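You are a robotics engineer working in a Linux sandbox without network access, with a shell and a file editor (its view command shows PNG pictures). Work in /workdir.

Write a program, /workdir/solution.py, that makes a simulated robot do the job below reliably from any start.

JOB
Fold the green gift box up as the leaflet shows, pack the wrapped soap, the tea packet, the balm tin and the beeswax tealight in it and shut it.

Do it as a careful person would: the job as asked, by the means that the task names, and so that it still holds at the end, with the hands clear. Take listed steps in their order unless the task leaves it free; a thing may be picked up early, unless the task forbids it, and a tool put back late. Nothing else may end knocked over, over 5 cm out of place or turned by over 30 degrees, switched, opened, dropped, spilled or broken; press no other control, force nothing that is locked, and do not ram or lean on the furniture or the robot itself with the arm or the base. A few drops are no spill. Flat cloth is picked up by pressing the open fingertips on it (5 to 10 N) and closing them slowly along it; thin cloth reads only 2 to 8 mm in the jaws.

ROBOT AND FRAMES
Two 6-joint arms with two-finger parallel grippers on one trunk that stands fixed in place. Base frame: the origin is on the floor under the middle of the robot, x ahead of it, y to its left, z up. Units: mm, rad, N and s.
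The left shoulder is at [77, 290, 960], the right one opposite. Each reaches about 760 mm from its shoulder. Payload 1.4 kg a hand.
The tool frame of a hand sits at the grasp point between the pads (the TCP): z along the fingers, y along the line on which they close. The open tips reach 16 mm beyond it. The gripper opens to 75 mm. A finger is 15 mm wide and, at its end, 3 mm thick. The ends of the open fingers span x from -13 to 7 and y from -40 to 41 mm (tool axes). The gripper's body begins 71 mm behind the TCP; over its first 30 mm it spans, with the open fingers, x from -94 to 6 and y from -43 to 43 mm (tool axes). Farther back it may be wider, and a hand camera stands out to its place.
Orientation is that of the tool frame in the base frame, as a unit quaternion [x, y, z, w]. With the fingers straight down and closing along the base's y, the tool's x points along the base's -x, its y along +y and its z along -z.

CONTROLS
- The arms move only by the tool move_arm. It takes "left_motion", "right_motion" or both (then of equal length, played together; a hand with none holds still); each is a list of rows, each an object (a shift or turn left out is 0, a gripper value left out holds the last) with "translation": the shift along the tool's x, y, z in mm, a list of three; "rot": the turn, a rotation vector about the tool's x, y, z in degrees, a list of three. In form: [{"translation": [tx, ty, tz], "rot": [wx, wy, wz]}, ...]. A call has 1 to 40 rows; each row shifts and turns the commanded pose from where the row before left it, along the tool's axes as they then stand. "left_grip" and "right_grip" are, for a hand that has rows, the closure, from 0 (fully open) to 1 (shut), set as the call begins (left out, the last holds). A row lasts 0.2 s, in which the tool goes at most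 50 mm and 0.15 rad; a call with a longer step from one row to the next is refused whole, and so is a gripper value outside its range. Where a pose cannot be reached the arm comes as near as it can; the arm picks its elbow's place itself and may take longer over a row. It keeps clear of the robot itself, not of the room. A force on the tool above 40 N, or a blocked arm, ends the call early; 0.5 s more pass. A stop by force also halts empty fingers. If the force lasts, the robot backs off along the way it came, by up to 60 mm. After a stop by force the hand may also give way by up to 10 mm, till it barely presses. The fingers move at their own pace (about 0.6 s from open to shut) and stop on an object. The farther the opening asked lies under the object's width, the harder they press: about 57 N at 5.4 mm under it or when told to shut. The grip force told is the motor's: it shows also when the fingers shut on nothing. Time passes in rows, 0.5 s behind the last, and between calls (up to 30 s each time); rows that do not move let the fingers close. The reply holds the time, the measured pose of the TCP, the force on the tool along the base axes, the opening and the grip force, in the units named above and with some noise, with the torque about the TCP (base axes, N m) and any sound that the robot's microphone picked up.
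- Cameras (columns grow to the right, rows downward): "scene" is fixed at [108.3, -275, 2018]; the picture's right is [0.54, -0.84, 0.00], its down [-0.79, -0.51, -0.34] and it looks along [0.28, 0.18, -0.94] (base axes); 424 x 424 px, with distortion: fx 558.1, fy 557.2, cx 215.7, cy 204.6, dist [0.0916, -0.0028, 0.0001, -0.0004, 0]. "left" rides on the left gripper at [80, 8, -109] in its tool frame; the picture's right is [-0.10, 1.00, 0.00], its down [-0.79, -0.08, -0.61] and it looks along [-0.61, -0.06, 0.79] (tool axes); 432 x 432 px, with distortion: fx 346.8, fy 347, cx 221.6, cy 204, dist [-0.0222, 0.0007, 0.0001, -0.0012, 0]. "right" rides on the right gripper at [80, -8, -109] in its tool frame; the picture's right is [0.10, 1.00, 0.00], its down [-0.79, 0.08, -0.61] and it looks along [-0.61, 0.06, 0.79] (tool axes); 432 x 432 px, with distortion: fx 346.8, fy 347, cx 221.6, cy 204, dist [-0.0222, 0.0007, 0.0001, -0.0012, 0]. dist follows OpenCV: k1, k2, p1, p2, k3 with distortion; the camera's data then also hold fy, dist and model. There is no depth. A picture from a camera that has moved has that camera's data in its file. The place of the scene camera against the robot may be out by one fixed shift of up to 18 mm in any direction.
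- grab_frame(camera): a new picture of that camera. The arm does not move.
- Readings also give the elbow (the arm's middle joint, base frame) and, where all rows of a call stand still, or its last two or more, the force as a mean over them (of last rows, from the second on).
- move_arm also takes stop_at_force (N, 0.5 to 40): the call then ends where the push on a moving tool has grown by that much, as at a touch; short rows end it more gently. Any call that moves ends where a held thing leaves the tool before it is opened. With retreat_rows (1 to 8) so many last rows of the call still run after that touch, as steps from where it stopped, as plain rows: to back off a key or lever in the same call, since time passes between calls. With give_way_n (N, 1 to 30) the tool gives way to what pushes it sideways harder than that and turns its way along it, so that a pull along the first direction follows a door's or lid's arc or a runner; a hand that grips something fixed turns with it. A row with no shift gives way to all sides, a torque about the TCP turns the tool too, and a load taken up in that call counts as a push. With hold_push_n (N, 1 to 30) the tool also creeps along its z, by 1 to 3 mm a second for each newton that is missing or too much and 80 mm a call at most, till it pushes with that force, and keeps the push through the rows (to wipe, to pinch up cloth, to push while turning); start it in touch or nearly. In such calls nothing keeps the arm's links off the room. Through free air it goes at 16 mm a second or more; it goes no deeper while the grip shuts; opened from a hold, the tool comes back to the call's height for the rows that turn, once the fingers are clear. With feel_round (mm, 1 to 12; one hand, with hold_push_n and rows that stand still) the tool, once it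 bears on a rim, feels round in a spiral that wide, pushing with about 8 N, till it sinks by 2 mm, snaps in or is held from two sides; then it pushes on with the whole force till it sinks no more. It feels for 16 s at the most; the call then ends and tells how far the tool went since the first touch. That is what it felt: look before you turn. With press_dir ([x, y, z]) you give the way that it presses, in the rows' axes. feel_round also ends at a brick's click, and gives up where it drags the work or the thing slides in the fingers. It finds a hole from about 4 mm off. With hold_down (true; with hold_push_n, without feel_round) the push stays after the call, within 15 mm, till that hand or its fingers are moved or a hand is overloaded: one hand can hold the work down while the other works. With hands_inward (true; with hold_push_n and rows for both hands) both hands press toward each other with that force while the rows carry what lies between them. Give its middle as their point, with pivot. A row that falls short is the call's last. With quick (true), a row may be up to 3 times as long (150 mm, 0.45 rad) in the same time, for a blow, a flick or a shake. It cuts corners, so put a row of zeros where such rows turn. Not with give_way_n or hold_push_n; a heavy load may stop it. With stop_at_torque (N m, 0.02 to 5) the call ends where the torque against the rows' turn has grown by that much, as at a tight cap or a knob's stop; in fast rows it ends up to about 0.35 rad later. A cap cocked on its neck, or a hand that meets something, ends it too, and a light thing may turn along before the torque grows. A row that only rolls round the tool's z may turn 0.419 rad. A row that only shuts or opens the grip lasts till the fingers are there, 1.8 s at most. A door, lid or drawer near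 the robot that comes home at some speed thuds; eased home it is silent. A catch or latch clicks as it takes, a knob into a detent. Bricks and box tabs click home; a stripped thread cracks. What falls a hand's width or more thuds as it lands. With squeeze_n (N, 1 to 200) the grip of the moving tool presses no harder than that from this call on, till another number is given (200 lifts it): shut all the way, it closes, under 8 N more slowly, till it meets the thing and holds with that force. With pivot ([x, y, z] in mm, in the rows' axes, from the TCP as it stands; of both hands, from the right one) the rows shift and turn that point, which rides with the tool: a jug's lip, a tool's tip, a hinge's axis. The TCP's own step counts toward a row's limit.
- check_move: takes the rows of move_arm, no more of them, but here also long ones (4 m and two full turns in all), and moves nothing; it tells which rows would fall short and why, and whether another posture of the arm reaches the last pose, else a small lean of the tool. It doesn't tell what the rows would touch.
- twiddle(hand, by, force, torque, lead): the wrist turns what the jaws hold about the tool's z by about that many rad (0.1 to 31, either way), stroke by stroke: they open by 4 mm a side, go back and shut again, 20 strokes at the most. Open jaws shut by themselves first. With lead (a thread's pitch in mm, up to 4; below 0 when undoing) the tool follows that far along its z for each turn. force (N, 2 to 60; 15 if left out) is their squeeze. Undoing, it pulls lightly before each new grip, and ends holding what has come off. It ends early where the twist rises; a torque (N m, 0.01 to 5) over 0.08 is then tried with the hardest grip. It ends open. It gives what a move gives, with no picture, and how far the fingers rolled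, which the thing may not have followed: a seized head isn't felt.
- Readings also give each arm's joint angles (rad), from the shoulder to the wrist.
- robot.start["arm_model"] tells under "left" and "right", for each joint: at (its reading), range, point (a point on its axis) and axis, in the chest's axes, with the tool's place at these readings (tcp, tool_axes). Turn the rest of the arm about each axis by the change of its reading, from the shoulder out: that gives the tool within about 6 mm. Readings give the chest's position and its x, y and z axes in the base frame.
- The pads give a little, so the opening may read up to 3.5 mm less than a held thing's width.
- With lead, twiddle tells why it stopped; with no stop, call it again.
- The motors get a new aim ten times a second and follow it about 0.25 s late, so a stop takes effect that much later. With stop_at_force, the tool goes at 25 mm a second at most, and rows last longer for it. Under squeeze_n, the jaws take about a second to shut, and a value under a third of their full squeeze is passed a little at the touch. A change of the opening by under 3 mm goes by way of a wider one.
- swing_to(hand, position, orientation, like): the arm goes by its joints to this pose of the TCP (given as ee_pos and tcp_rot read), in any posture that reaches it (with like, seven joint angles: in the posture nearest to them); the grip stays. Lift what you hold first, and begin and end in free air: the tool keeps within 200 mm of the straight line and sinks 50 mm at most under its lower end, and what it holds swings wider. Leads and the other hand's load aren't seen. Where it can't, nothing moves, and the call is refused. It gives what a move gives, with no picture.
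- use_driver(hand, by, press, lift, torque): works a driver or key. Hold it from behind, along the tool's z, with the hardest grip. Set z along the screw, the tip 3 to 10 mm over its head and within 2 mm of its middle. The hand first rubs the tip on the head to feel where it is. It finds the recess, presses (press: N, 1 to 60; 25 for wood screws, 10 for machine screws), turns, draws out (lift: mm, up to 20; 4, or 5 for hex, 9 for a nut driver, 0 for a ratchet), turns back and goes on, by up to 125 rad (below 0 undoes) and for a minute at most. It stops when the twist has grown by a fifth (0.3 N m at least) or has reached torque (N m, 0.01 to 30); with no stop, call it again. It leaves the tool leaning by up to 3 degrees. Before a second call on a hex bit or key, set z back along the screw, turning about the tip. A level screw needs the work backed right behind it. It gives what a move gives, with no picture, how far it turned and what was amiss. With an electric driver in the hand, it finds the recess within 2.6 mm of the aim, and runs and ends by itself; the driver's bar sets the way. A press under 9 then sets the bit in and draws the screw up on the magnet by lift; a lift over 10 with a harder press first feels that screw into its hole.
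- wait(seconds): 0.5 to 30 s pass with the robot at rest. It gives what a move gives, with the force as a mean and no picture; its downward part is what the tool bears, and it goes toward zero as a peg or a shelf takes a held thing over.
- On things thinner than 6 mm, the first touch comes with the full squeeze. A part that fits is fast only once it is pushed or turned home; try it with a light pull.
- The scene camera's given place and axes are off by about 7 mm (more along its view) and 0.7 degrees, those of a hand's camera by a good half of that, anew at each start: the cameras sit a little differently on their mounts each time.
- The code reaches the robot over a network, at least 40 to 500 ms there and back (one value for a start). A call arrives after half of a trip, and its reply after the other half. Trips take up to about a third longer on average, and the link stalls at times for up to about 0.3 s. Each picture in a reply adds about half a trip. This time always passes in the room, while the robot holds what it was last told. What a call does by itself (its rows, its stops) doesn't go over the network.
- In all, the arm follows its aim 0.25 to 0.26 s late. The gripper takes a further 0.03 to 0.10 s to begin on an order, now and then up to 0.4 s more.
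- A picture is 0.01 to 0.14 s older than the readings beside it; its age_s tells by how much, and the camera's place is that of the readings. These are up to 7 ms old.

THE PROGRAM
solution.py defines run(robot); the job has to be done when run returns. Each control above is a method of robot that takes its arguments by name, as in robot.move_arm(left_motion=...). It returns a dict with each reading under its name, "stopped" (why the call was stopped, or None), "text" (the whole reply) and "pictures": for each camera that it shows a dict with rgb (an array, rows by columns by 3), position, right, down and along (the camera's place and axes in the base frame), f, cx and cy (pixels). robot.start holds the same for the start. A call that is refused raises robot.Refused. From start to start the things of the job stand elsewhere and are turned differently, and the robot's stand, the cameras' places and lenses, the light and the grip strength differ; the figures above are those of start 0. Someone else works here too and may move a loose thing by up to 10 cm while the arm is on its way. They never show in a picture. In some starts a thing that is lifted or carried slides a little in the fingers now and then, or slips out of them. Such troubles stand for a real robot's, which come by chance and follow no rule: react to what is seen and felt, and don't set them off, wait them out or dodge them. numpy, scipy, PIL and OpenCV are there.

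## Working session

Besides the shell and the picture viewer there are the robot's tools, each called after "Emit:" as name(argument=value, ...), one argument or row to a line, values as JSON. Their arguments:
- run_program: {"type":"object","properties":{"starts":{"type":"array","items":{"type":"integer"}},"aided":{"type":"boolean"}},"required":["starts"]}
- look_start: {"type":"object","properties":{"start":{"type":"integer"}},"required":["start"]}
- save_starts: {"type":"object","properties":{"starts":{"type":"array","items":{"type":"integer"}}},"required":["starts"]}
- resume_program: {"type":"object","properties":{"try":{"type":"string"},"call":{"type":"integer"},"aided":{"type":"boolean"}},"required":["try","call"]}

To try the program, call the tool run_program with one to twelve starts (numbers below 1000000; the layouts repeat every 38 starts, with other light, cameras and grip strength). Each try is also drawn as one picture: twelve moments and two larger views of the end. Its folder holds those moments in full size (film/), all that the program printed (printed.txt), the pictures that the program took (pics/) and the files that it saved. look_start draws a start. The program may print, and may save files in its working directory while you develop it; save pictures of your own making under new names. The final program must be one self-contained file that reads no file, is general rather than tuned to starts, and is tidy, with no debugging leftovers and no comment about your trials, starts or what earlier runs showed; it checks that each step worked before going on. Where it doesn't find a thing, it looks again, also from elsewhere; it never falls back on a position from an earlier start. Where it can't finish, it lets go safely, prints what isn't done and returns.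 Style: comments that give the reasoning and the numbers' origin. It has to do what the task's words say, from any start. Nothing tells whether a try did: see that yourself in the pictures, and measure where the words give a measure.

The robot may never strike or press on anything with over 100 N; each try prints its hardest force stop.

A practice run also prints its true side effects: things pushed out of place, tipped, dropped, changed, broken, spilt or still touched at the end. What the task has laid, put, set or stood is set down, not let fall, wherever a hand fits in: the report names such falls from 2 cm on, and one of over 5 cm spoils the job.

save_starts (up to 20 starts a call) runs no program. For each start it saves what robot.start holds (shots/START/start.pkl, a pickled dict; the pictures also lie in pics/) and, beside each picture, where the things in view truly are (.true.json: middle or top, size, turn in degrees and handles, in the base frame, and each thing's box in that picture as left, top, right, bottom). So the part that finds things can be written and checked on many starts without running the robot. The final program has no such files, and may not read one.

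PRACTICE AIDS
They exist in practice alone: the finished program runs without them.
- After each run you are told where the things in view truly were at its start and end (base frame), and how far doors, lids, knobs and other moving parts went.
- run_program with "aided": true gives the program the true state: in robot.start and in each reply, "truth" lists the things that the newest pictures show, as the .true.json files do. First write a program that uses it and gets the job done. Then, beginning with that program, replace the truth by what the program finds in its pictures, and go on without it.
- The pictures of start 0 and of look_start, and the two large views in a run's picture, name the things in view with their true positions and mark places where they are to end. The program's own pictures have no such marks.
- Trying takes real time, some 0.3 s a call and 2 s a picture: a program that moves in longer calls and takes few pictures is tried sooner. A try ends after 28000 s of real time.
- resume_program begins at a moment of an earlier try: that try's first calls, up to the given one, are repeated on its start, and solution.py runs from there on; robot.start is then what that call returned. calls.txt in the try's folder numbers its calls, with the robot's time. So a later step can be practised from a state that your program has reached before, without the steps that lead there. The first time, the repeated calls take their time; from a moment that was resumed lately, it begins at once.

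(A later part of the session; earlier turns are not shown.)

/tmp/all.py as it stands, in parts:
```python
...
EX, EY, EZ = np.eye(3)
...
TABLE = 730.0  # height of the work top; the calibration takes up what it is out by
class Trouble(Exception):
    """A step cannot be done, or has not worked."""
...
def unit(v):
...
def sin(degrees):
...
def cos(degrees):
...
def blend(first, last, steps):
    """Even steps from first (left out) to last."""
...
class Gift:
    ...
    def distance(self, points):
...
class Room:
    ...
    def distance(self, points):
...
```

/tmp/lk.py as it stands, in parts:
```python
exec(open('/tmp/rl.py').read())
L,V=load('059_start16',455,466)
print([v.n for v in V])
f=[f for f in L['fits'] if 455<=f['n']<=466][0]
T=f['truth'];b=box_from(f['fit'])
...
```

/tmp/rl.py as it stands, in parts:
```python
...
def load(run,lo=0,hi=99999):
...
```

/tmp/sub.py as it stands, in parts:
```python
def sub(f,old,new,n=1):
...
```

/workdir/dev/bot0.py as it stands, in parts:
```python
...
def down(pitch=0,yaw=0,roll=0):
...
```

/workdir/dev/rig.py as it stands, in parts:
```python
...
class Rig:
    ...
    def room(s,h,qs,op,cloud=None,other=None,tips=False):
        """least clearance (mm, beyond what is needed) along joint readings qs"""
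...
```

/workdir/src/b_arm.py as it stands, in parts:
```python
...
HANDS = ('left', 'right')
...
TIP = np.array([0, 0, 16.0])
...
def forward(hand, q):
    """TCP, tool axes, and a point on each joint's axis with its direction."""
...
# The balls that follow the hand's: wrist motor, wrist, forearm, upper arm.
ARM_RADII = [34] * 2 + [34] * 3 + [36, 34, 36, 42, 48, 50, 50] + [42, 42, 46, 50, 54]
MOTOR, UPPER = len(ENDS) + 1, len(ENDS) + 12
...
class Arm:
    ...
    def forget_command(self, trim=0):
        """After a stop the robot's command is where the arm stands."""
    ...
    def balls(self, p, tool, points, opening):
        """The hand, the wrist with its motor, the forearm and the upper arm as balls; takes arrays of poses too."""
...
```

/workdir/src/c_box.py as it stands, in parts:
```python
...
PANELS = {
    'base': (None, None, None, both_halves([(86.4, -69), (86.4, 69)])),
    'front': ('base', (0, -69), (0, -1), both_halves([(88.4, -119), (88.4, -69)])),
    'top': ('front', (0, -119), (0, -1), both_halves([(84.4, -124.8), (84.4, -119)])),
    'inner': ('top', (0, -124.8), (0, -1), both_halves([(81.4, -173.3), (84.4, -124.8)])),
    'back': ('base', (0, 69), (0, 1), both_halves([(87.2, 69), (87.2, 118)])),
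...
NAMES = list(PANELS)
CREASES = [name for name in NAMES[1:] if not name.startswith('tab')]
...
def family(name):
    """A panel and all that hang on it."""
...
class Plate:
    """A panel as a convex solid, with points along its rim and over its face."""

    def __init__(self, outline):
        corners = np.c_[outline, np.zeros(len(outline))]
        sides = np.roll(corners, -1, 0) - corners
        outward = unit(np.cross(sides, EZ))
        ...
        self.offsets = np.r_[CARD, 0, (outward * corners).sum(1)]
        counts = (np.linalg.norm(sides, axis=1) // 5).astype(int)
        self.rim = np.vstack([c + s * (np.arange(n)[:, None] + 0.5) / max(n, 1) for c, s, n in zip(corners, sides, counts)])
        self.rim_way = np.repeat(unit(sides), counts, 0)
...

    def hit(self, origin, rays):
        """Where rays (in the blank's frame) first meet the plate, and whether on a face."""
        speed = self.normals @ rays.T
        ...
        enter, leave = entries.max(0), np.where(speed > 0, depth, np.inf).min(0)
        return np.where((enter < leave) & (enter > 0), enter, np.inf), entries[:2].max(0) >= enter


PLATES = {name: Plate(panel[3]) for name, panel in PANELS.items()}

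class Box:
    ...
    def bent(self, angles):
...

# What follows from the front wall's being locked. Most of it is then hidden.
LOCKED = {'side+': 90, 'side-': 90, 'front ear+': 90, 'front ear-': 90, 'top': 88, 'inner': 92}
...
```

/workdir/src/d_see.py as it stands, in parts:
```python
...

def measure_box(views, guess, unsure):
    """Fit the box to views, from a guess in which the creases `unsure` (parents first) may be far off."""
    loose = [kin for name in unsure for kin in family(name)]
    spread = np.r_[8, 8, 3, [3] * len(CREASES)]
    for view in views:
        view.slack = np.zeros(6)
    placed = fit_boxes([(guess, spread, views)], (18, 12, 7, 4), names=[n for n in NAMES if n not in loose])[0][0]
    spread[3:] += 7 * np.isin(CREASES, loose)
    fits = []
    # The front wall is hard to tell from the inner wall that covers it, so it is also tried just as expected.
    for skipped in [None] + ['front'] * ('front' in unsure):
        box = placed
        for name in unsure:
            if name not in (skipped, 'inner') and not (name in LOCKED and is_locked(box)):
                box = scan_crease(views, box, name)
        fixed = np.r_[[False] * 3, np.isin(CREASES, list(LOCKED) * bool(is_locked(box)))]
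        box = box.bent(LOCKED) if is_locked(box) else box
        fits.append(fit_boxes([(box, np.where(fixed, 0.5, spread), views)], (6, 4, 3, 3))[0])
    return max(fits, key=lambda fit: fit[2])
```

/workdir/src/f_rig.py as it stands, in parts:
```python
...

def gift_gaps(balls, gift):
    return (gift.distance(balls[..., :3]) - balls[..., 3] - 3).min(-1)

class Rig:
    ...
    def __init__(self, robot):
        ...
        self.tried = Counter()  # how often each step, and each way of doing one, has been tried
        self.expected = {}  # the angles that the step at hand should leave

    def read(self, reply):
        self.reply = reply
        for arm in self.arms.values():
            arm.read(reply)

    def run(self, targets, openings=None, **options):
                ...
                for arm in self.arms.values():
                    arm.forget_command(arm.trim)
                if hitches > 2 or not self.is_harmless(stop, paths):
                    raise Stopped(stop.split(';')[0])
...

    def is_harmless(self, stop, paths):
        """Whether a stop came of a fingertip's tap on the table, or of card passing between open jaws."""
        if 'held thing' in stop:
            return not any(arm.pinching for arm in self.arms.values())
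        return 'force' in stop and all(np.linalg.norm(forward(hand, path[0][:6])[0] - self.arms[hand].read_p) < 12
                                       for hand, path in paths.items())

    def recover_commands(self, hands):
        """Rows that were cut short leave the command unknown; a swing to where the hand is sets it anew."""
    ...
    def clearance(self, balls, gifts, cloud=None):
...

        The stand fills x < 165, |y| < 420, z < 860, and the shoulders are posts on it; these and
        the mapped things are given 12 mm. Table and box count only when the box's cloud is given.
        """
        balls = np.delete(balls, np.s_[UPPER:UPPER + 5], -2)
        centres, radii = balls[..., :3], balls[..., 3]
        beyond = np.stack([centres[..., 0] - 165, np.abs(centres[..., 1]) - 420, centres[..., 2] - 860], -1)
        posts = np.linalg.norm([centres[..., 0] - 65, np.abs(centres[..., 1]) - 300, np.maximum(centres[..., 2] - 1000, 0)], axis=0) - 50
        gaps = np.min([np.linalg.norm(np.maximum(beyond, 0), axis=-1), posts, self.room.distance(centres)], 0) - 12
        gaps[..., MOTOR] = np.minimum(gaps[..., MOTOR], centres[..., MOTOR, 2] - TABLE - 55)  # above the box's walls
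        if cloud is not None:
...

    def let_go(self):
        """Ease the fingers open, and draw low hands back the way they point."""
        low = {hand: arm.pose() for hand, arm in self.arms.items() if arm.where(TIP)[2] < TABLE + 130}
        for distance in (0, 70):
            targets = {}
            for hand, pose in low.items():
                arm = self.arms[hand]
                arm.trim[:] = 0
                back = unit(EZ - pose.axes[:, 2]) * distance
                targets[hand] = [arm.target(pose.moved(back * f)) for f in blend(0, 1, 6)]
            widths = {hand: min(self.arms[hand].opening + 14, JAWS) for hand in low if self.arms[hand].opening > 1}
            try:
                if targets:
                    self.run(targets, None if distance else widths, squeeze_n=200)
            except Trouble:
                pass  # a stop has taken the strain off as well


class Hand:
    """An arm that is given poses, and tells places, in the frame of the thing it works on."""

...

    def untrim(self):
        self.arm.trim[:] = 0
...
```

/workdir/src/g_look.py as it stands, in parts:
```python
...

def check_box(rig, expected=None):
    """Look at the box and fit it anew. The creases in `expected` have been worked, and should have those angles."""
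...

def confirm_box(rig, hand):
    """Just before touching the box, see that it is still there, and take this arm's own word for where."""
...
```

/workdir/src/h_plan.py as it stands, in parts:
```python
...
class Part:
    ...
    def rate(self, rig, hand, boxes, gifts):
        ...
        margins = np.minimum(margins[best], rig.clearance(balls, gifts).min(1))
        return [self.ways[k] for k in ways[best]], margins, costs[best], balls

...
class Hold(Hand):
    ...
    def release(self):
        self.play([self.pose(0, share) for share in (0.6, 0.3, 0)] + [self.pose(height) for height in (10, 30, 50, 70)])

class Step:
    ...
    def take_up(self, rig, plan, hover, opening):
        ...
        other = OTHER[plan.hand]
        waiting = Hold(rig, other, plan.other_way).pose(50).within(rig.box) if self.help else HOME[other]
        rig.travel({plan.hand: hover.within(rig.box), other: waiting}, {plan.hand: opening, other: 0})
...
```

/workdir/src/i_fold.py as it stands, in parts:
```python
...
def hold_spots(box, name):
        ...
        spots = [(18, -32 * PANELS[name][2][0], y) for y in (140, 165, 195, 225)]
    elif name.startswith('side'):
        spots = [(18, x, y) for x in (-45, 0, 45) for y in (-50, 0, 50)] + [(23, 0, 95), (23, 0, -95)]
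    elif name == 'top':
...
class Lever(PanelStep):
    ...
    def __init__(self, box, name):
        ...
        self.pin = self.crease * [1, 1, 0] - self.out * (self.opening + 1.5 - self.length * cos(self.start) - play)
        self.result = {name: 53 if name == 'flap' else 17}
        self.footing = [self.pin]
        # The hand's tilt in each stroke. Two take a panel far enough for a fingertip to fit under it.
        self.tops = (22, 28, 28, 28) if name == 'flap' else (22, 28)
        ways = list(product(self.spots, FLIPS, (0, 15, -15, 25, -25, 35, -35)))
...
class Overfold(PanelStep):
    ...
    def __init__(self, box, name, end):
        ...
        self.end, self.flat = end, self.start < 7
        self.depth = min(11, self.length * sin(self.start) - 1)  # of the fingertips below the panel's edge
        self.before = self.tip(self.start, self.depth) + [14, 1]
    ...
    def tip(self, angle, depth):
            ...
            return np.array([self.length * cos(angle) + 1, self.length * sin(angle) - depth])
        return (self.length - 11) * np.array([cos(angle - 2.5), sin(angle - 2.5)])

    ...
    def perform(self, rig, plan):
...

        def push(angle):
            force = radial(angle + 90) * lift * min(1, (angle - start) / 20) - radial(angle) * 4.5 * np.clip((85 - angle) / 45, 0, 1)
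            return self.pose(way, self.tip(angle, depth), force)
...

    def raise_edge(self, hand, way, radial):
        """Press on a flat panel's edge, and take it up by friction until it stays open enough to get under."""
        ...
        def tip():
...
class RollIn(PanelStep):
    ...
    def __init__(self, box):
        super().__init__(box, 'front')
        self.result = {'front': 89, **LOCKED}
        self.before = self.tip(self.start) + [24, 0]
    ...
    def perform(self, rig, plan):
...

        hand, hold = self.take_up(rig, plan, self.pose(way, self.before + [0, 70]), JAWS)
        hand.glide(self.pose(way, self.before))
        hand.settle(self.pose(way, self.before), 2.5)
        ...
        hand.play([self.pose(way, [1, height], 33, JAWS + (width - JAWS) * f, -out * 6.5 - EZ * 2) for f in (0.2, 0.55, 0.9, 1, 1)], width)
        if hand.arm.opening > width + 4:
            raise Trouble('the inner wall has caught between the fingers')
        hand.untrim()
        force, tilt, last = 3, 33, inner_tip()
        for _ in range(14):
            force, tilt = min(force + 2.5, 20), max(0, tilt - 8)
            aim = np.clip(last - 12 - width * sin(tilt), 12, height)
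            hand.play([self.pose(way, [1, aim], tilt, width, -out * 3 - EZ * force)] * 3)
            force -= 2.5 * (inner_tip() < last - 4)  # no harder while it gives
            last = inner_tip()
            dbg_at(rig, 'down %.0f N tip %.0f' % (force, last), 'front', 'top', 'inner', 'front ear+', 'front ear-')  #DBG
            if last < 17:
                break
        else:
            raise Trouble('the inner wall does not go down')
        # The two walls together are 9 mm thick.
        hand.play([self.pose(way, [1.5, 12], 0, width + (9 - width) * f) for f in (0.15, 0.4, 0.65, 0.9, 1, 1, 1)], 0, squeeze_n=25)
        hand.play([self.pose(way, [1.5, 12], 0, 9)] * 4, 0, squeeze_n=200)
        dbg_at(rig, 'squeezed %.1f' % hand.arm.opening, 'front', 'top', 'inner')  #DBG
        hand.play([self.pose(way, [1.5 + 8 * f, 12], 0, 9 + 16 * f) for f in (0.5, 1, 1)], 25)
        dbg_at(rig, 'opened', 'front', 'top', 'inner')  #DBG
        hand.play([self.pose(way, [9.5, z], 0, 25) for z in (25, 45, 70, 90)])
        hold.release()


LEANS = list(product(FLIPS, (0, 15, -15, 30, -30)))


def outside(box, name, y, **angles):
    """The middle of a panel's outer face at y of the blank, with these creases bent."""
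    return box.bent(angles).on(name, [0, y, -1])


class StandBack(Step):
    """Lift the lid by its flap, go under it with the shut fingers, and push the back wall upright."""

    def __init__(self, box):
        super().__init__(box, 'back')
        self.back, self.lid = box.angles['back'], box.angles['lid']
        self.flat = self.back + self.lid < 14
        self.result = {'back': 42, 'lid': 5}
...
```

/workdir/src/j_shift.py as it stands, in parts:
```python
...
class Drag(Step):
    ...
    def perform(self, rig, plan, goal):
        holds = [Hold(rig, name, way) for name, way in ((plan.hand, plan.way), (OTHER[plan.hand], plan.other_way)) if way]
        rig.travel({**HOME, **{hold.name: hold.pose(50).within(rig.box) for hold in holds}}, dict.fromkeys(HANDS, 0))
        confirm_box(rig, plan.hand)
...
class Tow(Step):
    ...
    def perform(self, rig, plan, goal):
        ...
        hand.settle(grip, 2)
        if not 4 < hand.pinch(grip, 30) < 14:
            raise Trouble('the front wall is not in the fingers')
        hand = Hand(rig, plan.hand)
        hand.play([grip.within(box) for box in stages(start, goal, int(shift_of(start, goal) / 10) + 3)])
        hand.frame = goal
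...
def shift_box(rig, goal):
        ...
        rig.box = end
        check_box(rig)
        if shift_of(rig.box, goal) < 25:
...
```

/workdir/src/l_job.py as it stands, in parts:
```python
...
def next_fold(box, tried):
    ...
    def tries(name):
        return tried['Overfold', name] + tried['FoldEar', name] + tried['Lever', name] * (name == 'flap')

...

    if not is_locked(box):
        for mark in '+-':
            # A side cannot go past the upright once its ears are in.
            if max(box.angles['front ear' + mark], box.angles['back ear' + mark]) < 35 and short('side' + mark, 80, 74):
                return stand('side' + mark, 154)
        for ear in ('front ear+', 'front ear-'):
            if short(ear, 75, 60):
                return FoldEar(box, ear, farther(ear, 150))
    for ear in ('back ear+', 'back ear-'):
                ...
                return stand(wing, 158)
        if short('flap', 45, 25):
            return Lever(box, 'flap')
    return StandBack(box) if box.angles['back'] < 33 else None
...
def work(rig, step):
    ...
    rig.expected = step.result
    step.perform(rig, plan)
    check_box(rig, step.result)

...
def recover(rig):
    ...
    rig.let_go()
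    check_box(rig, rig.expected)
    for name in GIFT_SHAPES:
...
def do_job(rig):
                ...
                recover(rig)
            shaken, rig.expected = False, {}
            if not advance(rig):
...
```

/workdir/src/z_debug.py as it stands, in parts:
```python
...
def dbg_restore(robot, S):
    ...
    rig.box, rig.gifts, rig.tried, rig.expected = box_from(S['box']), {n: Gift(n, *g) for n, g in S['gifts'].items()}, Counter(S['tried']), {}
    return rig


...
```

```bash
cd /workdir; show(){ awk -v a=$2 -v b=$3 '$1>=a && $1<=b' runs/062_start$1/lines.txt | grep -v "  state" | cut -c1-${4:-190}; }; show 3 637 684; show 8 496 542; show 8 584 745 | grep -v " gift \|gripped"
```

```text
637 box 0.62 [ 333. -202.] -15 wing- 97 | off [6. 2.] 0 top=77 inner=61
637 plan Lever flap 6 ('left', (0, 1, -15), None)
639   confirm 0.82 [1.2 0.3 0. ] 0.1 69
645   rock -2 op 70.1 pin [-1.1  2.4 -1.8] | flap 0
646   rock -2 op 61.1 pin [-3.5  4.6 -4.4] | flap 0
647   rock -2 op 61.1 pin [-2.7  4.5 -4.7] | flap 0
648   rock 22 op 57.6 pin [-0.2  1.5 -2. ] | flap 37
649   rock 22 op 68.8 pin [-1.7  2.5 -2.3] | flap 14
650   rock -2 op 70.0 pin [-1.5  3.4 -1.7] | flap 14
651   rock -2 op 59.5 pin [-0.3  5.2 -1.7] | flap 14
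652   rock -2 op 58.9 pin [-1.5  5.7 -3.6] | flap 14
653   rock 28 op 49.3 pin [ 0.7  5.7 -1.7] | flap 59
654   rock 28 op 68.9 pin [ 0.2 10.7 -1.7] | flap 26
655   rock -2 op 69.8 pin [-0.7 13.6 -1.7] | flap 26
656   rock -2 op 58.0 pin [ 0.   5.5 -1.5] | flap 26
657   rock -2 op 47.6 pin [-1.6  8.2 -3.4] | flap 27
658   rock 28 op 37.7 pin [ 0.7  8.9 -1.6] | flap 68
659   rock 28 op 68.8 pin [ 0.3 13.9 -1.2] | flap 31
660   rock -2 op 69.8 pin [-0.5 17.1 -1.8] | flap 31
661   rock -2 op 57.5 pin [ 0.1  5.9 -1.4] | flap 31
662   rock -2 op 39.0 pin [-1.7 10.1 -3.1] | flap 31
663   rock 28 op 31.0 pin [ 0.7  8.4 -1.5] | flap 67
664   rock 28 op 68.9 pin [ 0.1  9.2 -1.5] | flap 33
668 box 0.59 [ 337. -191.] -15 flap 32 | off [7. 1.] -0 front=86 top=75 inner=60
668 plan Lever flap 5 ('left', (-35, 1, -15), None)
670   confirm 0.80 [ 0.7 -0.4  0. ] 0.2 117
676   rock -2 op 69.3 pin [-1.1  0.  -1. ] | flap 33
677   rock -2 op 62.2 pin [-3.2  2.  -5. ] | flap 36
678   rock -2 op 61.1 pin [-3.3  1.8 -5.2] | flap 37
679   rock 22 op 26.6 pin [-0.1  0.  -0.9] | flap 112
680   rock 22 op 69.1 pin [-1.5  2.1 -1.3] | flap 60
684 box 0.65 [ 337. -191.] -15 flap 58 | off [7. 1.] 1 top=74 inner=60
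684 plan StandBack back -12 ('left', (1, -15), ((-20, -20, 3.0), 138))
684 best place [ 340. -200.] 0 -7 value 2 of 109 4
684 shift ((15.0), 'right', (0, 1, 0), None) to [ 340. -200.  730.] -1.2434497875801753e-14
496 box 0.62 [ 404. -129.] 1 wing- 95 | off [-8.  3.] -0 top=78
496 plan Lever flap 4 ('left', (0, 1, -15), None)
498   confirm 0.80 [1.1 1.2 0. ] -0.0 56
504   rock -2 op 70.0 pin [-0.   2.3 -3.5] | flap 0
505   rock -2 op 62.4 pin [-0.5  2.9 -4.5] | flap 1
506   rock -2 op 62.4 pin [-0.7  2.5 -4.5] | flap 1
507   rock 22 op 57.6 pin [ 0.9  0.5 -3.4] | flap 38
508   rock 22 op 69.0 pin [ 1.4  1.5 -2.7] | flap 13
509   rock -2 op 69.6 pin [-0.   3.6 -2.2] | flap 13
510   rock -2 op 59.4 pin [-0.8  4.6 -3.5] | flap 13
511   rock -2 op 59.5 pin [-1.3  4.6 -4.5] | flap 14
512   rock 28 op 48.3 pin [ 0.7  5.2 -2.7] | flap 59
513   rock 28 op 69.5 pin [ 1.8 11.1 -2.3] | flap 26
514   rock -2 op 70.2 pin [ 0.9 15.1 -2.2] | flap 26
515   rock -2 op 55.0 pin [-1.   5.4 -3.4] | flap 26
516   rock -2 op 45.0 pin [-1.7  6.9 -4.4] | flap 26
517   rock 28 op 35.8 pin [ 0.3  9.2 -3. ] | flap 62
518   rock 28 op 68.8 pin [ 1.3 11.9 -2.3] | flap 28
519   rock -2 op 69.5 pin [ 0.6 14.8 -2.1] | flap 26
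520   rock -2 op 52.2 pin [-1.7  6.4 -3.3] | flap 26
521   rock -2 op 35.8 pin [-2.1  7.  -4.4] | flap 26
522   rock 28 op 34.2 pin [-0.4  3.  -2.8] | flap 59
523   rock 28 op 69.3 pin [ 0.4  3.9 -2.1] | flap 29
527 box 0.63 [ 403. -122.] 1 flap 29 | off [-9.  4.] -0 top=76 inner=59
527 plan Lever flap 1 ('left', (0, 1, -25), None)
529   confirm 0.82 [0.7 0.4 0. ] -0.1 63
535   rock -3 op 47.4 pin [-2.1 16.6 -1.3] | flap 33
536   rock -3 op 42.0 pin [-2.  21.3 -2.1] | flap 35
537   rock 22 op 33.6 pin [-3.  23.7 -2.7] | flap 64
538   rock 22 op 69.0 pin [-2.1 27.1 -2. ] | flap 31
542 box 0.67 [ 403. -123.] 1 flap 29 | off [-8.  4.] -0 top=75 inner=58
542 plan StandBack back -40 (None, None, None)
542 carry soap 15 left 1 [476.5 234. ] -> [637. 202.] 0
584   tea packet left [ 291. -286.  730.] | ([297.0, -288.0, 739.0], -151.0, 0)
584 plan StandBack back -10 ('left', (1, 0), ((-20, -20, 3.0), 78))
584 plan StandBack back -10 ('left', (1, 0), ((-20, -20, 3.0), 78))
587   confirm 0.67 [2.3 0.8 0. ] -0.2 161
593 stopped stopped in row 5 (left hand): the force on the tool passed its limit at 40 N (the readings are from after the stop); the
595   lifted | back 0 lid 13 flap 32
597   behind | back 12 lid 13 flap 31
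601   up | back 90 lid 13 flap 31
606 box 0.56 [ 392. -154.] 2 front 79 back 39 lid 10 flap 24 back ear- 90 | off [-9.  2.] 1 front=85 top=74 inner=58 flap=31
606 pack tea packet 10
606 carry tea packet 10 right 0 [ 291. -286.] -> [ 365.2 -127.9] 2
608   traced tea packet 1.25 [ 291. -286.  730.] 27 [-1.  0.  0.] 27 | ([297.0, -288.0, 739.0], -151.0)
626   tea packet down 59.3 [ 364.1 -127.7  733.4] | ([372.0, -130.0, 742.0], -177.0, 0)
629   traced tea packet 1.32 [ 365.2 -127.9  733. ] 2 [0. 1. 0.] 5 | ([373.0, -129.0, 742.0], -177.0)
630   tea packet left [ 365.2 -126.9  733. ] | ([373.0, -129.0, 742.0], -177.0, 0)
630 pack soap -1
630 carry soap -1 left 1 [636. 203.] -> [ 356.8 -181.2] 2
632   traced soap 1.31 [636. 203. 730.] 0 [-2.  1.  0.] 0 | ([641.0, 198.0, 739.0], 0.0)
650   soap down 39.5 [ 358.7 -179.4  731.2] | ([366.0, -181.0, 742.0], 1.0, 1)
653   traced soap 0.79 [ 356.8 -181.2  733. ] 2 None None | ([365.0, -183.0, 742.0], 0.0)
657   soap left [ 356.  -180.7  733. ] | ([365.0, -183.0, 742.0], 0.0, 0)
657 pack balm tin 6
657 carry balm tin 6 left 0 [311.5 276. ] -> [ 429.2 -128. ] 2
660   traced balm tin 1.22 [311.5 276.  730. ] 0 [3. 4. 0.] 0 | ([322.0, 273.0, 739.0], 90.0)
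678   balm tin down 48.8 [ 432.9 -132.2  732.2] | ([439.0, -135.0, 743.0], 32.0, 1)
681   traced balm tin 0.97 [ 429.2 -128.   733. ] 2 [1. 1. 0.] 0 | ([438.0, -130.0, 742.0], 30.0)
682   balm tin left [ 430.2 -127.   733. ] | ([438.0, -130.0, 742.0], 30.0, 0)
682 pack tealight 6
682 carry tealight 6 left 0 [639. 270.] -> [ 425.9 -182.1] 2
684   traced tealight 1.19 [639. 270. 730.] 0 [-3.  3.  0.] 0 | ([642.0, 266.0, 738.0], -142.0)
703   tealight down 37.8 [ 424.4 -182.6  729.5] | ([431.0, -184.0, 741.0], 159.0, 1)
706   traced tealight 1.03 [ 425.9 -182.1  733. ] 2 [-1.  1.  0.] 0 | ([431.0, -183.0, 741.0], 159.0)
707   tealight left [ 424.9 -181.1  733. ] | ([431.0, -183.0, 741.0], 159.0, 0)
707 plan Shut lid 12 ('left', (1, -15), (1, 0))
709   confirm 0.44 [ 3.3 -7.9  0. ] 1.1 170
715   upper [ 53.4 118.3] tuck [-70.7  46.2] | back 90 lid 16 flap 31
716   upper [22.7 94.4] tuck [-69.7  46.4] | back 90 lid 49 flap 31
717   upper [24.7 89.8] tuck [-115.6   67.6] | back 90 lid 50 flap 31
718   upper [16.7 67.3] tuck [-113.3   76.1] | back 90 lid 73 flap 31
722   upper [ 8.9 77.2] tuck [-79.5 103.2] | back 90 lid 66 flap 31
723   upper [ 1.1 86.5] tuck [-64.8  75.5] | back 90 lid 80 flap 32
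724   upper [ 2.7 86.4] tuck [-62.2  62.1] | back 87 lid 89 flap 27
728   upper [-0.9 53.8] tuck [-39.3  53. ] | back 87 lid 93 flap -27
729   upper [ 0.2 49.6] tuck [-38.9  53.7] | back 87 lid 93 flap -26
730   upper [ 0.5 49.9] tuck [-95.2  79.7] | back 87 lid 92 flap -16
735 box 0.34 [ 399. -166.] 4 back 48 lid 15 flap -1 wing+ 96 | off [-9.  2.] -0 front=88 inner=58 lid=54 wing+=88
738 box 0.35 [ 398. -164.] 4 back 53 lid 61 flap 121 | off [-10.   4.] -0 front=88 inner=58 lid=54 flap=0
741 box 0.52 [ 399. -164.] 4 front 87 back 52 lid 53 flap 4 | off [-9.  4.] -0 inner=58 flap=0
741 plan Shut lid 9 ('left', (1, -30), (1, 0))
743   confirm 0.44 [ 0.8 -0.1  0. ] 0.1 185
```

```bash
cd /workdir; sed -i "s/059_start16',455,466/062_start8',385,390/; s/455<=f\['n'\]<=466/385<=f['n']<=390/" /tmp/lk.py; python3 /tmp/lk.py
```

```text
[388, 389]
0.5888252148997135 {'front': 90, 'top': 70, 'inner': 108, 'back': 0, 'lid': 0, 'flap': 0, 'side+': 91, 'side-': 90, 'front ear+': 90, 'front ear-': 90, 'back ear+': 91, 'back ear-': 92, 'wing+': 0, 'wing-': 0}
{'front': (8, 12), 'top': (34, 68), 'inner': (2, 35), 'back': (30, 34), 'lid': (2, 2), 'side+': (11, 11), 'side-': (76, 88), 'back ear+': (35, 35), 'back ear-': (22, 33), 'wing+': (15, 16), 'wing-': (2, 2)}
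{'front': (54, 90), 'top': (2, 68), 'inner': (0, 33), 'lid': (2, 2), 'flap': (7, 7), 'side+': (24, 25), 'side-': (25, 26), 'back ear+': (7, 22), 'back ear-': (7, 34), 'wing+': (24, 25), 'wing-': (21, 21)}
```

View /tmp/m.png

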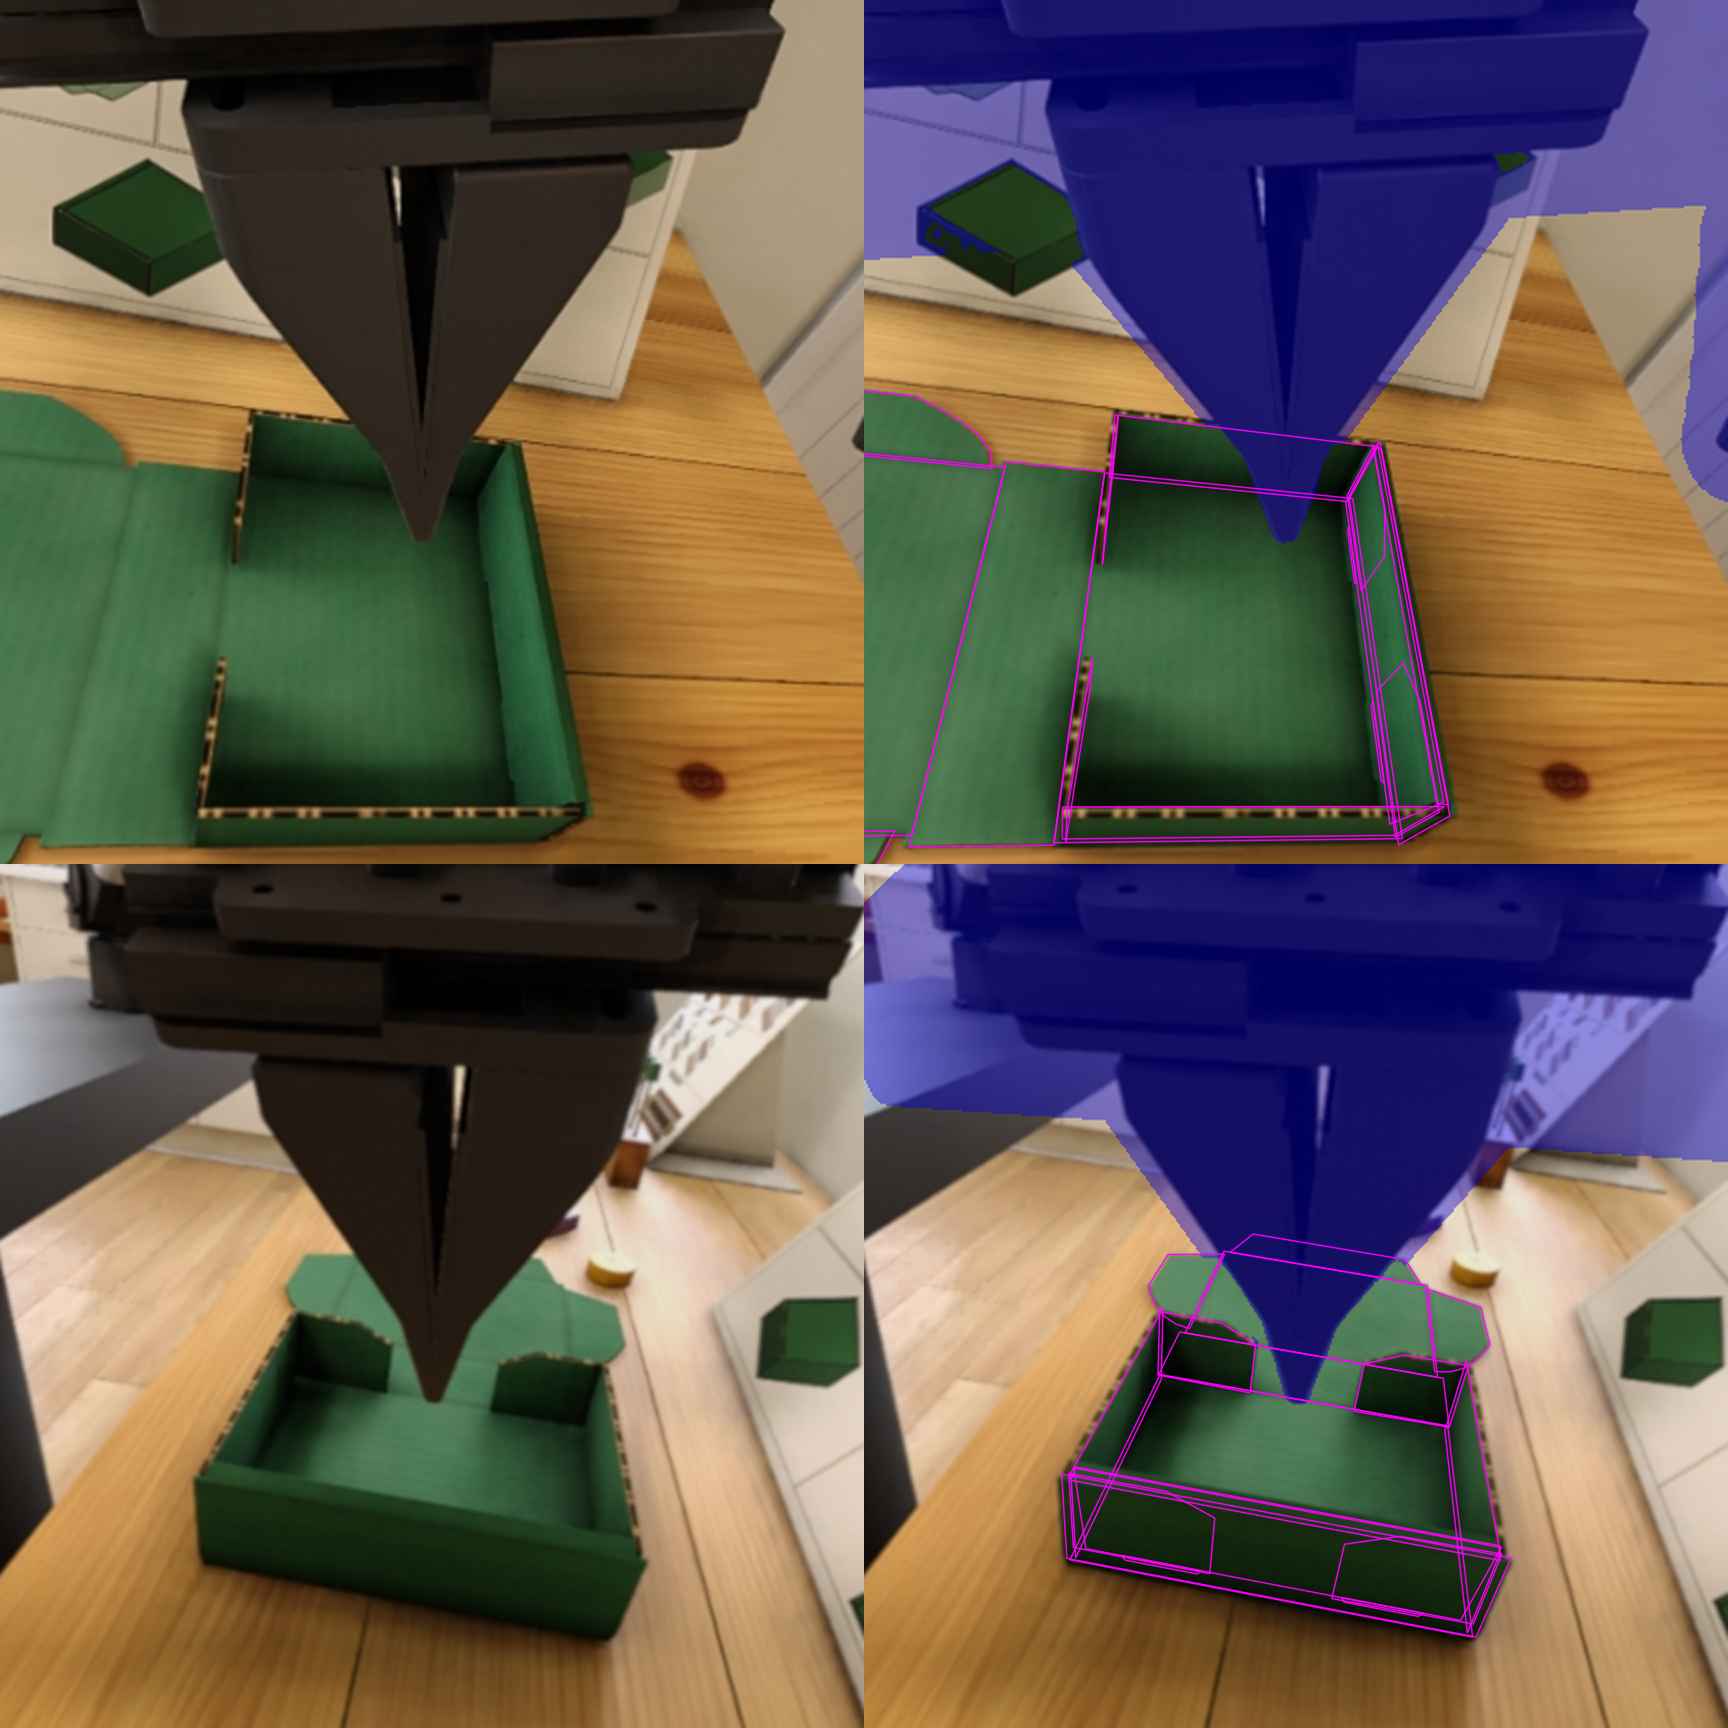

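```bash
cd /workdir; python3 - <<'E'
import pickle
L=pickle.load(open('/workdir/runs/059_start16/log.pkl','rb'))
print([(n,m['heard']) for n,m in L['moves'] if 'heard' in m])
L=pickle.load(open('/workdir/runs/062_start5/log.pkl','rb'))
print([(n,m['heard']) for n,m in L['moves'] if 'heard' in m])
E
cat > /tmp/ed.py <<'E'
exec(open('/tmp/sub.py').read())
# A. creases are green
sub('c_box.py','''    def __init__(self, outline):
        corners = np.c_[outline, np.zeros(len(outline))]
''','''    def __init__(self, name):
        outline = PANELS[name][3]
        corners = np.c_[outline, np.zeros(len(outline))]
''')
sub('c_box.py','''        counts = (np.linalg.norm(sides, axis=1) // 5).astype(int)
''','''        # Faces and creases are green; cut edges show the brown core.
        creases = [np.array([*PANELS[kin][1], 0]) for kin in CREASES if name in (kin, PANELS[kin][0])]
        self.green = np.r_[True, True, [any(abs((point - c) @ way) < 2 and abs(way @ [*PANELS[kin][2], 0]) > 0.999
                                            for kin, point in zip(joined, creases)) for c, way in zip(corners, outward)]]
        counts = (np.linalg.norm(sides, axis=1) // 5).astype(int)
''')
sub('c_box.py','''        creases = [np.array([*PANELS[kin][1], 0]) for kin in CREASES if name in (kin, PANELS[kin][0])]
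        self.green = np.r_[True, True, [any(abs((point - c) @ way) < 2 and abs(way @ [*PANELS[kin][2], 0]) > 0.999
                                            for kin, point in zip(joined, creases)) for c, way in zip(corners, outward)]]
''','''        creases = [PANELS[kin][1:3] for kin in CREASES if name in (kin, PANELS[kin][0])]
        self.green = np.array([True, True] + [any(abs((point - corner) @ way) < 2 and abs(way @ out) > 0.999 for point, out in creases)
                                              for corner, way in zip(corners[:, :2], outward[:, :2])])
''')
sub('c_box.py','''and whether on a face."""''','''and whether it is green there."""''')
sub('c_box.py',"entries[:2].max(0) >= enter","entries[self.green].max(0) >= enter")
sub('c_box.py',"{name: Plate(panel[3]) for name, panel in PANELS.items()}","{name: Plate(name) for name in NAMES}")
between('c_box.py','# What follows from the front',None,'''# What follows once the inner wall's tabs are in their slots. Most of it is then hidden.
LOCKED = {'side+': 89, 'side-': 89, 'front ear+': 90, 'front ear-': 90, 'front': 89, 'top': 88, 'inner': 92}


def is_locked(box):
    return all(box.angles[name] == angle for name, angle in LOCKED.items())

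''')
between('d_see.py','def measure_box(',None,'''def measure_box(views, guess, unsure):
    """Fit the box to views, from a guess in which the creases `unsure` (parents first) may be far off."""
    known = LOCKED if is_locked(guess) else {}
    unsure = [name for name in unsure if name not in known]
    loose = [kin for name in unsure for kin in family(name)]
    spread = np.r_[8, 8, 3, 3 - 2.5 * np.isin(CREASES, list(known))]
    for view in views:
        view.slack = np.zeros(6)
    placed = fit_boxes([(guess, spread, views)], (18, 12, 7, 4), names=[n for n in NAMES if n not in loose])[0][0]
    spread[3:] += 7 * np.isin(CREASES, loose)
    fits = []
    # A panel that carries others shows little of itself, so it is also tried just as expected.
    for skipped in [None] + [name for name in unsure if name in ('front', 'back')]:
        box = placed
        for name in unsure:
            box = box if name == skipped else scan_crease(views, box, name)
        fits.append(fit_boxes([(box, spread, views)], (6, 4, 3, 3))[0])
    box, spread, share = max(fits, key=lambda fit: fit[2])
    return box.bent(known), spread, share

''')
between('g_look.py','def check_box(','def confirm_box(','''def check_box(rig):
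    """Look at the box and fit it anew. The creases in rig.expected have been worked, and should have those angles."""
    expected, views = rig.expected, []
    moved = [kin for name in expected for kin in family(name)]
    # A step may have worked, or not at all, or halfway.
    outcomes = [rig.box.bent({name: angle + (rig.box.angles[name] - angle) * f for name, angle in expected.items()})
                for f in (0, 0.5, 1)[:3 if expected else 1]]
    guess = outcomes[0]
    for nearest, tilt in ((330, 35), (440, 20), (380, 45)):
        points = np.vstack([guess.corners()] + [guess.corners([name]) for name in moved] * 3)
        views = views[-2:] + look(rig, dict.fromkeys(HANDS, points), (nearest, nearest + 70, nearest + 150), tilt)
        if not views:
            continue
        box, spread, share = measure_box(views, guess, list(expected))
        for outcome in outcomes:
            if share < 0.65:  # it may have slid, or someone may have moved it by up to 10 cm
                found = search_box(views, outcome, 150, guess.yaw + np.arange(-48, 49, 6), 0)[0]
                box, spread, share = max((box, spread, share), measure_box(views, found, list(expected)), key=lambda fit: fit[2])
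        dbg_box(rig, box, spread, share)  #DBG
        if share > 0.45:
            guess = box
            if share > 0.6 and all(spread[3 + CREASES.index(name)] < 3 for name in expected if name != 'top'):
                break
    if share <= 0.45:
        raise Trouble('the box does not look as it should')
    rig.box, rig.expected = box, {}


''')
sub('l_job.py',"""    step.perform(rig, plan)
    check_box(rig, step.result)""","""    step.perform(rig, plan)
    check_box(rig)""")
sub('l_job.py',"check_box(rig, rig.expected)","check_box(rig)")
sub('l_job.py',"shaken, rig.expected = False, {}","shaken = False")
sub('l_job.py',"short('side' + mark, 80, 74)","short('side' + mark, 75, 68)")
sub('l_job.py',"""            if short(ear, 75, 60):
                return FoldEar(box, ear, farther(ear, 150))""","""            # Left a little short of square, they hug the front wall, and so keep out from under the inner wall.
            if box.angles['front'] < 25 and short(ear, 62, 55):
                return FoldEar(box, ear, farther(ear, 131))""")
sub('l_job.py',"""        if short('flap', 45, 25):
            return Lever(box, 'flap')""","""        if short('flap', 48, 42):
            return stand('flap', 108)""")
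sub('l_job.py'," + tried['Lever', name] * (name == 'flap')","")
sub('l_job.py',"""    if not is_locked(box):
        for mark in '+-':""","""    if box.angles['front'] < 25:
        for mark in '+-':""")
sub('l_job.py',"if box.angles['front'] < 25 and short(ear, 62, 55)","if short(ear, 62, 55)")
# Lever: two strokes for all
sub('i_fold.py',"self.result = {name: 53 if name == 'flap' else 17}","self.result = {name: 17}")
sub('i_fold.py',"self.tops = (22, 28, 28, 28) if name == 'flap' else (22, 28)","self.tops = (22, 28)")
sub('i_fold.py',"""    elif name.startswith('side'):
        spots = [(18, x, y)""","""    elif name == 'flap':
        spots = [(16, x, y) for x in (-35, 0, 35) for y in (130, 150, 170)]
    elif name.startswith('side'):
        spots = [(18, x, y)""")
# Overfold
sub('i_fold.py',"self.depth = min(11, self.length * sin(self.start) - 1)  # of","self.depth = min(11 if self.start < 45 else 17, self.length * sin(self.start) - 1)  # of")
sub('i_fold.py',"return (self.length - 11) * np.array([cos(angle - 2.5), sin(angle - 2.5)])","return (self.length - max(11, depth - (angle - 90) / 8)) * np.array([cos(angle - 2.5), sin(angle - 2.5)])")
between('i_fold.py',"        def push(angle):\n            force = radial(angle + 90) * lift * min(1, (angle - start) / 20)","    def raise_edge(",'''        def along_panel(angle):
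            """While the panel is low, only a push toward its crease keeps the fingertips under it."""
            return 4.5 * np.clip((85 - angle) / 45, 0, 1)

        def push(angle):
            # The crease is a spring until it is back where it was bent to before.
            force = radial(angle + 90) * lift * min(1, (angle - start) / (0.6 * start + 10)) - radial(angle) * along_panel(angle)
            return self.pose(way, self.tip(angle, depth), force)

        hand.glide(self.pose(way, self.tip(start, depth)), 5)
        poses = [self.pose(way, self.tip(start, depth), -self.out * along_panel(start) * share) for share in (0.3, 0.7, 1, 1)]
        angle = start
        for goal in sorted({min(goal, self.end) for goal in (65, 100, 130, 180) if goal > start}):
            hand.play(poses + [push(a) for a in blend(angle, goal, int((goal - angle) / 7) + 1)])
            angle, poses = goal, []
            if angle > 70:
                hand.settle(push(angle), *((1.5, 3) if angle == self.end else (4, 1)))
            dbg_at(rig, 'push %d %s' % (angle, hand.where(push(angle).point) - push(angle).place), self.name)  #DBG
        # Follow the panel back as it springs, so that it does not flick the box about.
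        hand.untrim()
        rest = self.tip(angle - 70, depth)
        hand.play([self.pose(way, self.tip(angle - back, depth), radial(angle - back + 90) * lift * max(0, 1 - back / 50))
                   for back in range(5, 70, 10)] + [self.pose(way, rest + step) for step in ([10, 8], [18, 25], [24, 45])])
        hold.release()

''')
# RollIn
sub('i_fold.py',"self.result = {'front': 89, **LOCKED}","self.result = LOCKED")
sub('i_fold.py',"""        hand, hold = self.take_up(rig, plan, self.pose(way, self.before + [0, 70]), JAWS)
""","""        rig.expected = {'front': 52, 'top': 90}  # until the tabs are home
        hand, hold = self.take_up(rig, plan, self.pose(way, self.before + [0, 70]), JAWS)
""")
between('i_fold.py',"        if hand.arm.opening > width + 4:","LEANS = list(",'''        if hand.arm.opening > width + 4:
            raise Trouble('the inner wall has caught between the fingers')
        if hand.where([0, way[0] * width / 2, 16])[1] < self.crease[1] - 10:
            raise Trouble('the front wall has fallen back')
        hand.untrim()
        force, tilt, last = 3, 33, inner_tip()
        for _ in range(12):
            force, tilt = min(force + 2.5, 18), max(0, tilt - 8)
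            aim = np.clip(last - 12 - width * sin(tilt), 12, height)
            # When the wall gives, the hand drops to its command; that must not lie under the table.
            aim = max(aim, hand.sag(self.pose(way, [1, aim], tilt, width, -EZ * force)) - 2)
            hand.play([self.pose(way, [1, aim], tilt, width, -out * 3 - EZ * force)] * 3)
            force -= 2.5 * (inner_tip() < last - 4)  # no harder while it gives
            last = inner_tip()
            dbg_at(rig, 'down %.0f N aim %.0f tip %.0f' % (force, aim, last), 'front', 'top', 'inner', 'front ear+', 'front ear-')  #DBG
            if last < 19:
                break
        else:
            raise Trouble('the inner wall does not go down')
        clicked = any(self.squeeze(hand, way) for _ in range(4))
        # Walls that have been squeezed a dozen times and stay together were home already.
        if clicked or rig.tried[self.label] > 2:
            rig.box, rig.expected = rig.box.bent(LOCKED), {}
        else:
            rig.expected = {'front': 89, 'top': 90}
        hand.play([self.pose(way, [9.5, z], 0, 25) for z in (25, 45, 70, 90)])
        hold.release()

    def squeeze(self, hand, way):
        """Press the two walls together, 9 mm thick, and draw the inner one down. True if the tabs click home."""
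        clicks, width = hand.rig.clicks, hand.arm.opening
        hand.play([self.pose(way, [1.5, 13], 0, width + (9 - width) * f) for f in (0.15, 0.4, 0.65, 0.9, 1, 1)], 0, squeeze_n=25)
        # The tabs scrape over the floor, which takes the full squeeze; that needs two seconds to build up.
        hand.play([self.pose(way, [1.5, 13], 0, 9)] * 12, 0, squeeze_n=200)
        dbg_at(hand.rig, 'squeezed %.1f %.0f N' % (hand.arm.opening, hand.rig.reply[hand.name + '_grip_force']), 'front', 'top', 'inner')  #DBG
        for squeeze, pushes in ((20, (4, 8, 12, 12)), (8, (12, 12, 12, 12, 8, 4, 0))):
            hand.play([self.pose(way, [1.5, 13], 0, 9, -EZ * push) for push in pushes], 0, squeeze_n=squeeze)
            dbg_at(hand.rig, 'drawn %.1f %.0f N z %.0f' % (hand.arm.opening, hand.rig.reply[hand.name + '_grip_force'], hand.where(TIP)[2]), 'front', 'top', 'inner')  #DBG
        hand.play([self.pose(way, [1.5 + 8 * f, 13], 0, 9 + 16 * f) for f in (0.5, 1, 1)], 25, squeeze_n=200)
        dbg_at(hand.rig, 'opened', 'front', 'top', 'inner')  #DBG
        return hand.rig.clicks > clicks


''')
sub('f_rig.py','''    def untrim(self):''','''    def sag(self, pose):
        """How far (mm) under a pose the hand sinks if nothing meets its push."""
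        target = self.target(pose)
        return forward(self.name, target[:6])[0][2] - forward(self.name, target[:6] + target[6:])[0][2]

    def untrim(self):''')
sub('f_rig.py',"""        self.expected = {}  # the angles that the step at hand should leave
""","""        self.expected = {}  # the angles that the step at hand should leave
        self.clicks = 0  # how many have been heard
""")
sub('f_rig.py',"""        self.reply = reply
        for arm""","""        self.reply = reply
        self.clicks += str(reply.get('heard')).count('click')
        for arm""")
sub('z_debug.py',"    return rig\n","    rig.clicks = 0\n    return rig\n")
sub('j_shift.py',"""        if not 4 < hand.pinch(grip, 30) < 14:
""","""        if not 4 < hand.pinch(grip, 30) < 14:
            if hand.arm.opening > 14 and rig.box.angles['back'] < 25:  # the inner wall has sprung out
                rig.box, rig.expected = rig.box.bent({'top': 80, 'inner': 60}), {'top': 80}
""")
# blocked stops, letting go
sub('f_rig.py',"arm.forget_command(arm.trim)\n                if hitches","arm.forget_command(arm.trim * ('blocked' not in stop))\n                if hitches")
between('f_rig.py','    def is_harmless(','    def recover_commands(','''    def is_harmless(self, stop, paths):
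        """Whether a stop came of a tap on the table, of stiff card at the goal, or of card passing between open jaws."""
        if 'held thing' in stop:
            return not any(arm.pinching for arm in self.arms.values())
        return all(np.linalg.norm(forward(hand, path[0][:6])[0] - self.arms[hand].read_p) < 14 for hand, path in paths.items())

''')
between('f_rig.py','    def let_go(self):','class Hand:','''    def let_go(self):
        """Ease the fingers open, and draw low hands back the way they point. One that holds the card down goes last."""
        low = [arm for arm in self.arms.values() if arm.where(TIP)[2] < TABLE + 130]
        for arm in sorted(low, key=lambda arm: -arm.opening - arm.where(TIP)[2]):
            hand, pose = Hand(self, arm.hand), arm.pose()
            hand.untrim()
            with suppress(Trouble):  # a stop has taken the strain off as well
                hand.play([pose] * 3)
                # Springy card follows the jaws as they open.
                for _ in range(4 * (arm.opening > 1)):
                    hand.play([pose] * 3, min(arm.opening + 14, JAWS), squeeze_n=200)
                    if self.reply[arm.hand + '_grip_force'] < 0.6 or arm.opening > JAWS - 2:
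                        break
            for way in (unit(EZ - pose.axes[:, 2]), EZ):
                with suppress(Trouble):
                    hand.play([arm.pose().moved(way * 70 * f) for f in blend(0, 1, 6)])
                    break


''')
sub('h_plan.py',"""        self.play([self.pose(0, share) for share in (0.6, 0.3, 0)] + [self.pose(height) for height in (10, 30, 50, 70)])""",
"""        self.play([self.pose(0, share) for share in (0.6, 0.3, 0)] + [self.pose(height) for height in (10, 30, 50)])""")
sub('h_plan.py',"if self.help else HOME[other]","if self.help else ASIDE[other]")
sub('j_shift.py',"rig.travel({**HOME, **{hold.name","rig.travel({**ASIDE, **{hold.name")
sub('b_arm.py',"[36, 34, 36, 42, 48, 50, 50] + [42, 42, 46, 50, 54]","[36, 34, 36, 42, 48, 57, 57] + [42, 44, 54, 59, 62]")
sub('f_rig.py',"""        beyond = np.stack([centres[..., 0] - 165, np.abs(centres[..., 1]) - 420, centres[..., 2] - 860], -1)
        posts = np.linalg.norm([centres[..., 0] - 65, np.abs(centres[..., 1]) - 300, np.maximum(centres[..., 2] - 1000, 0)], axis=0) - 50
        gaps = np.min([np.linalg.norm(np.maximum(beyond, 0), axis=-1), posts, self.room.distance(centres)], 0) - 12
""","""        gaps = np.minimum(from_stand(centres), self.room.distance(centres)) - 12
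""")
sub('f_rig.py',"""        The stand fills x < 165, |y| < 420, z < 860, and the shoulders are posts on it; these and
        the mapped things are given 12 mm. Table and box count only when the box's cloud is given.
""","""        The stand and the mapped things are given 12 mm. Table and box count only when the box's cloud is given.
""")
sub('f_rig.py','''def gift_gaps(''','''def from_stand(points):
    """Distance to the robot's stand, which fills x < 165, |y| < 420, z < 860, and to the shoulders' posts on it."""
    x, y, z = points[..., 0], np.abs(points[..., 1]), points[..., 2]
    return np.minimum(np.linalg.norm(np.maximum([x - 165, y - 420, z - 860], 0), axis=0),
                      np.linalg.norm([x - 65, y - 300, np.maximum(z - 1000, 0)], axis=0) - 50)


def gift_gaps(''')
sub('h_plan.py',"""        return [self.ways[k] for k in ways[best]]""","""        if self.need is not None:  # a pressing hand's command lies lower, and nearer the stand
            sunk = balls[..., :MOTOR + 1, :] - [10, 0, 40, 0]
            margins = np.minimum(margins, (from_stand(sunk[..., :3]) - sunk[..., 3] - 12).min((1, 2)))
        return [self.ways[k] for k in ways[best]]""")
E
python3 /tmp/ed.py; ./mk2.sh; python3 /tmp/lk.py; grep -n "check_box" src/*.py
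```

```text
[(454, 'click, click')]
[]
[388, 389]
0.8637316561844863 {'front': 90, 'top': 70, 'inner': 108, 'back': 0, 'lid': 0, 'flap': 0, 'side+': 91, 'side-': 90, 'front ear+': 90, 'front ear-': 90, 'back ear+': 91, 'back ear-': 92, 'wing+': 0, 'wing-': 0}
{'front': (10, 12), 'top': (33, 34), 'inner': (2, 2), 'back': (28, 30), 'lid': (2, 2), 'side+': (10, 11), 'side-': (76, 80), 'back ear+': (35, 35), 'back ear-': (22, 24), 'wing+': (16, 16), 'wing-': (2, 2)}
{'front': (54, 55), 'top': (2, 2), 'lid': (2, 3), 'flap': (7, 7), 'side+': (24, 25), 'side-': (25, 26), 'back ear+': (8, 22), 'back ear-': (7, 34), 'wing+': (24, 25), 'wing-': (21, 21)}
src/g_look.py:170:def check_box(rig):
src/j_shift.py:170:        check_box(rig)
src/l_job.py:90:    check_box(rig)
src/l_job.py:128:    check_box(rig)
```

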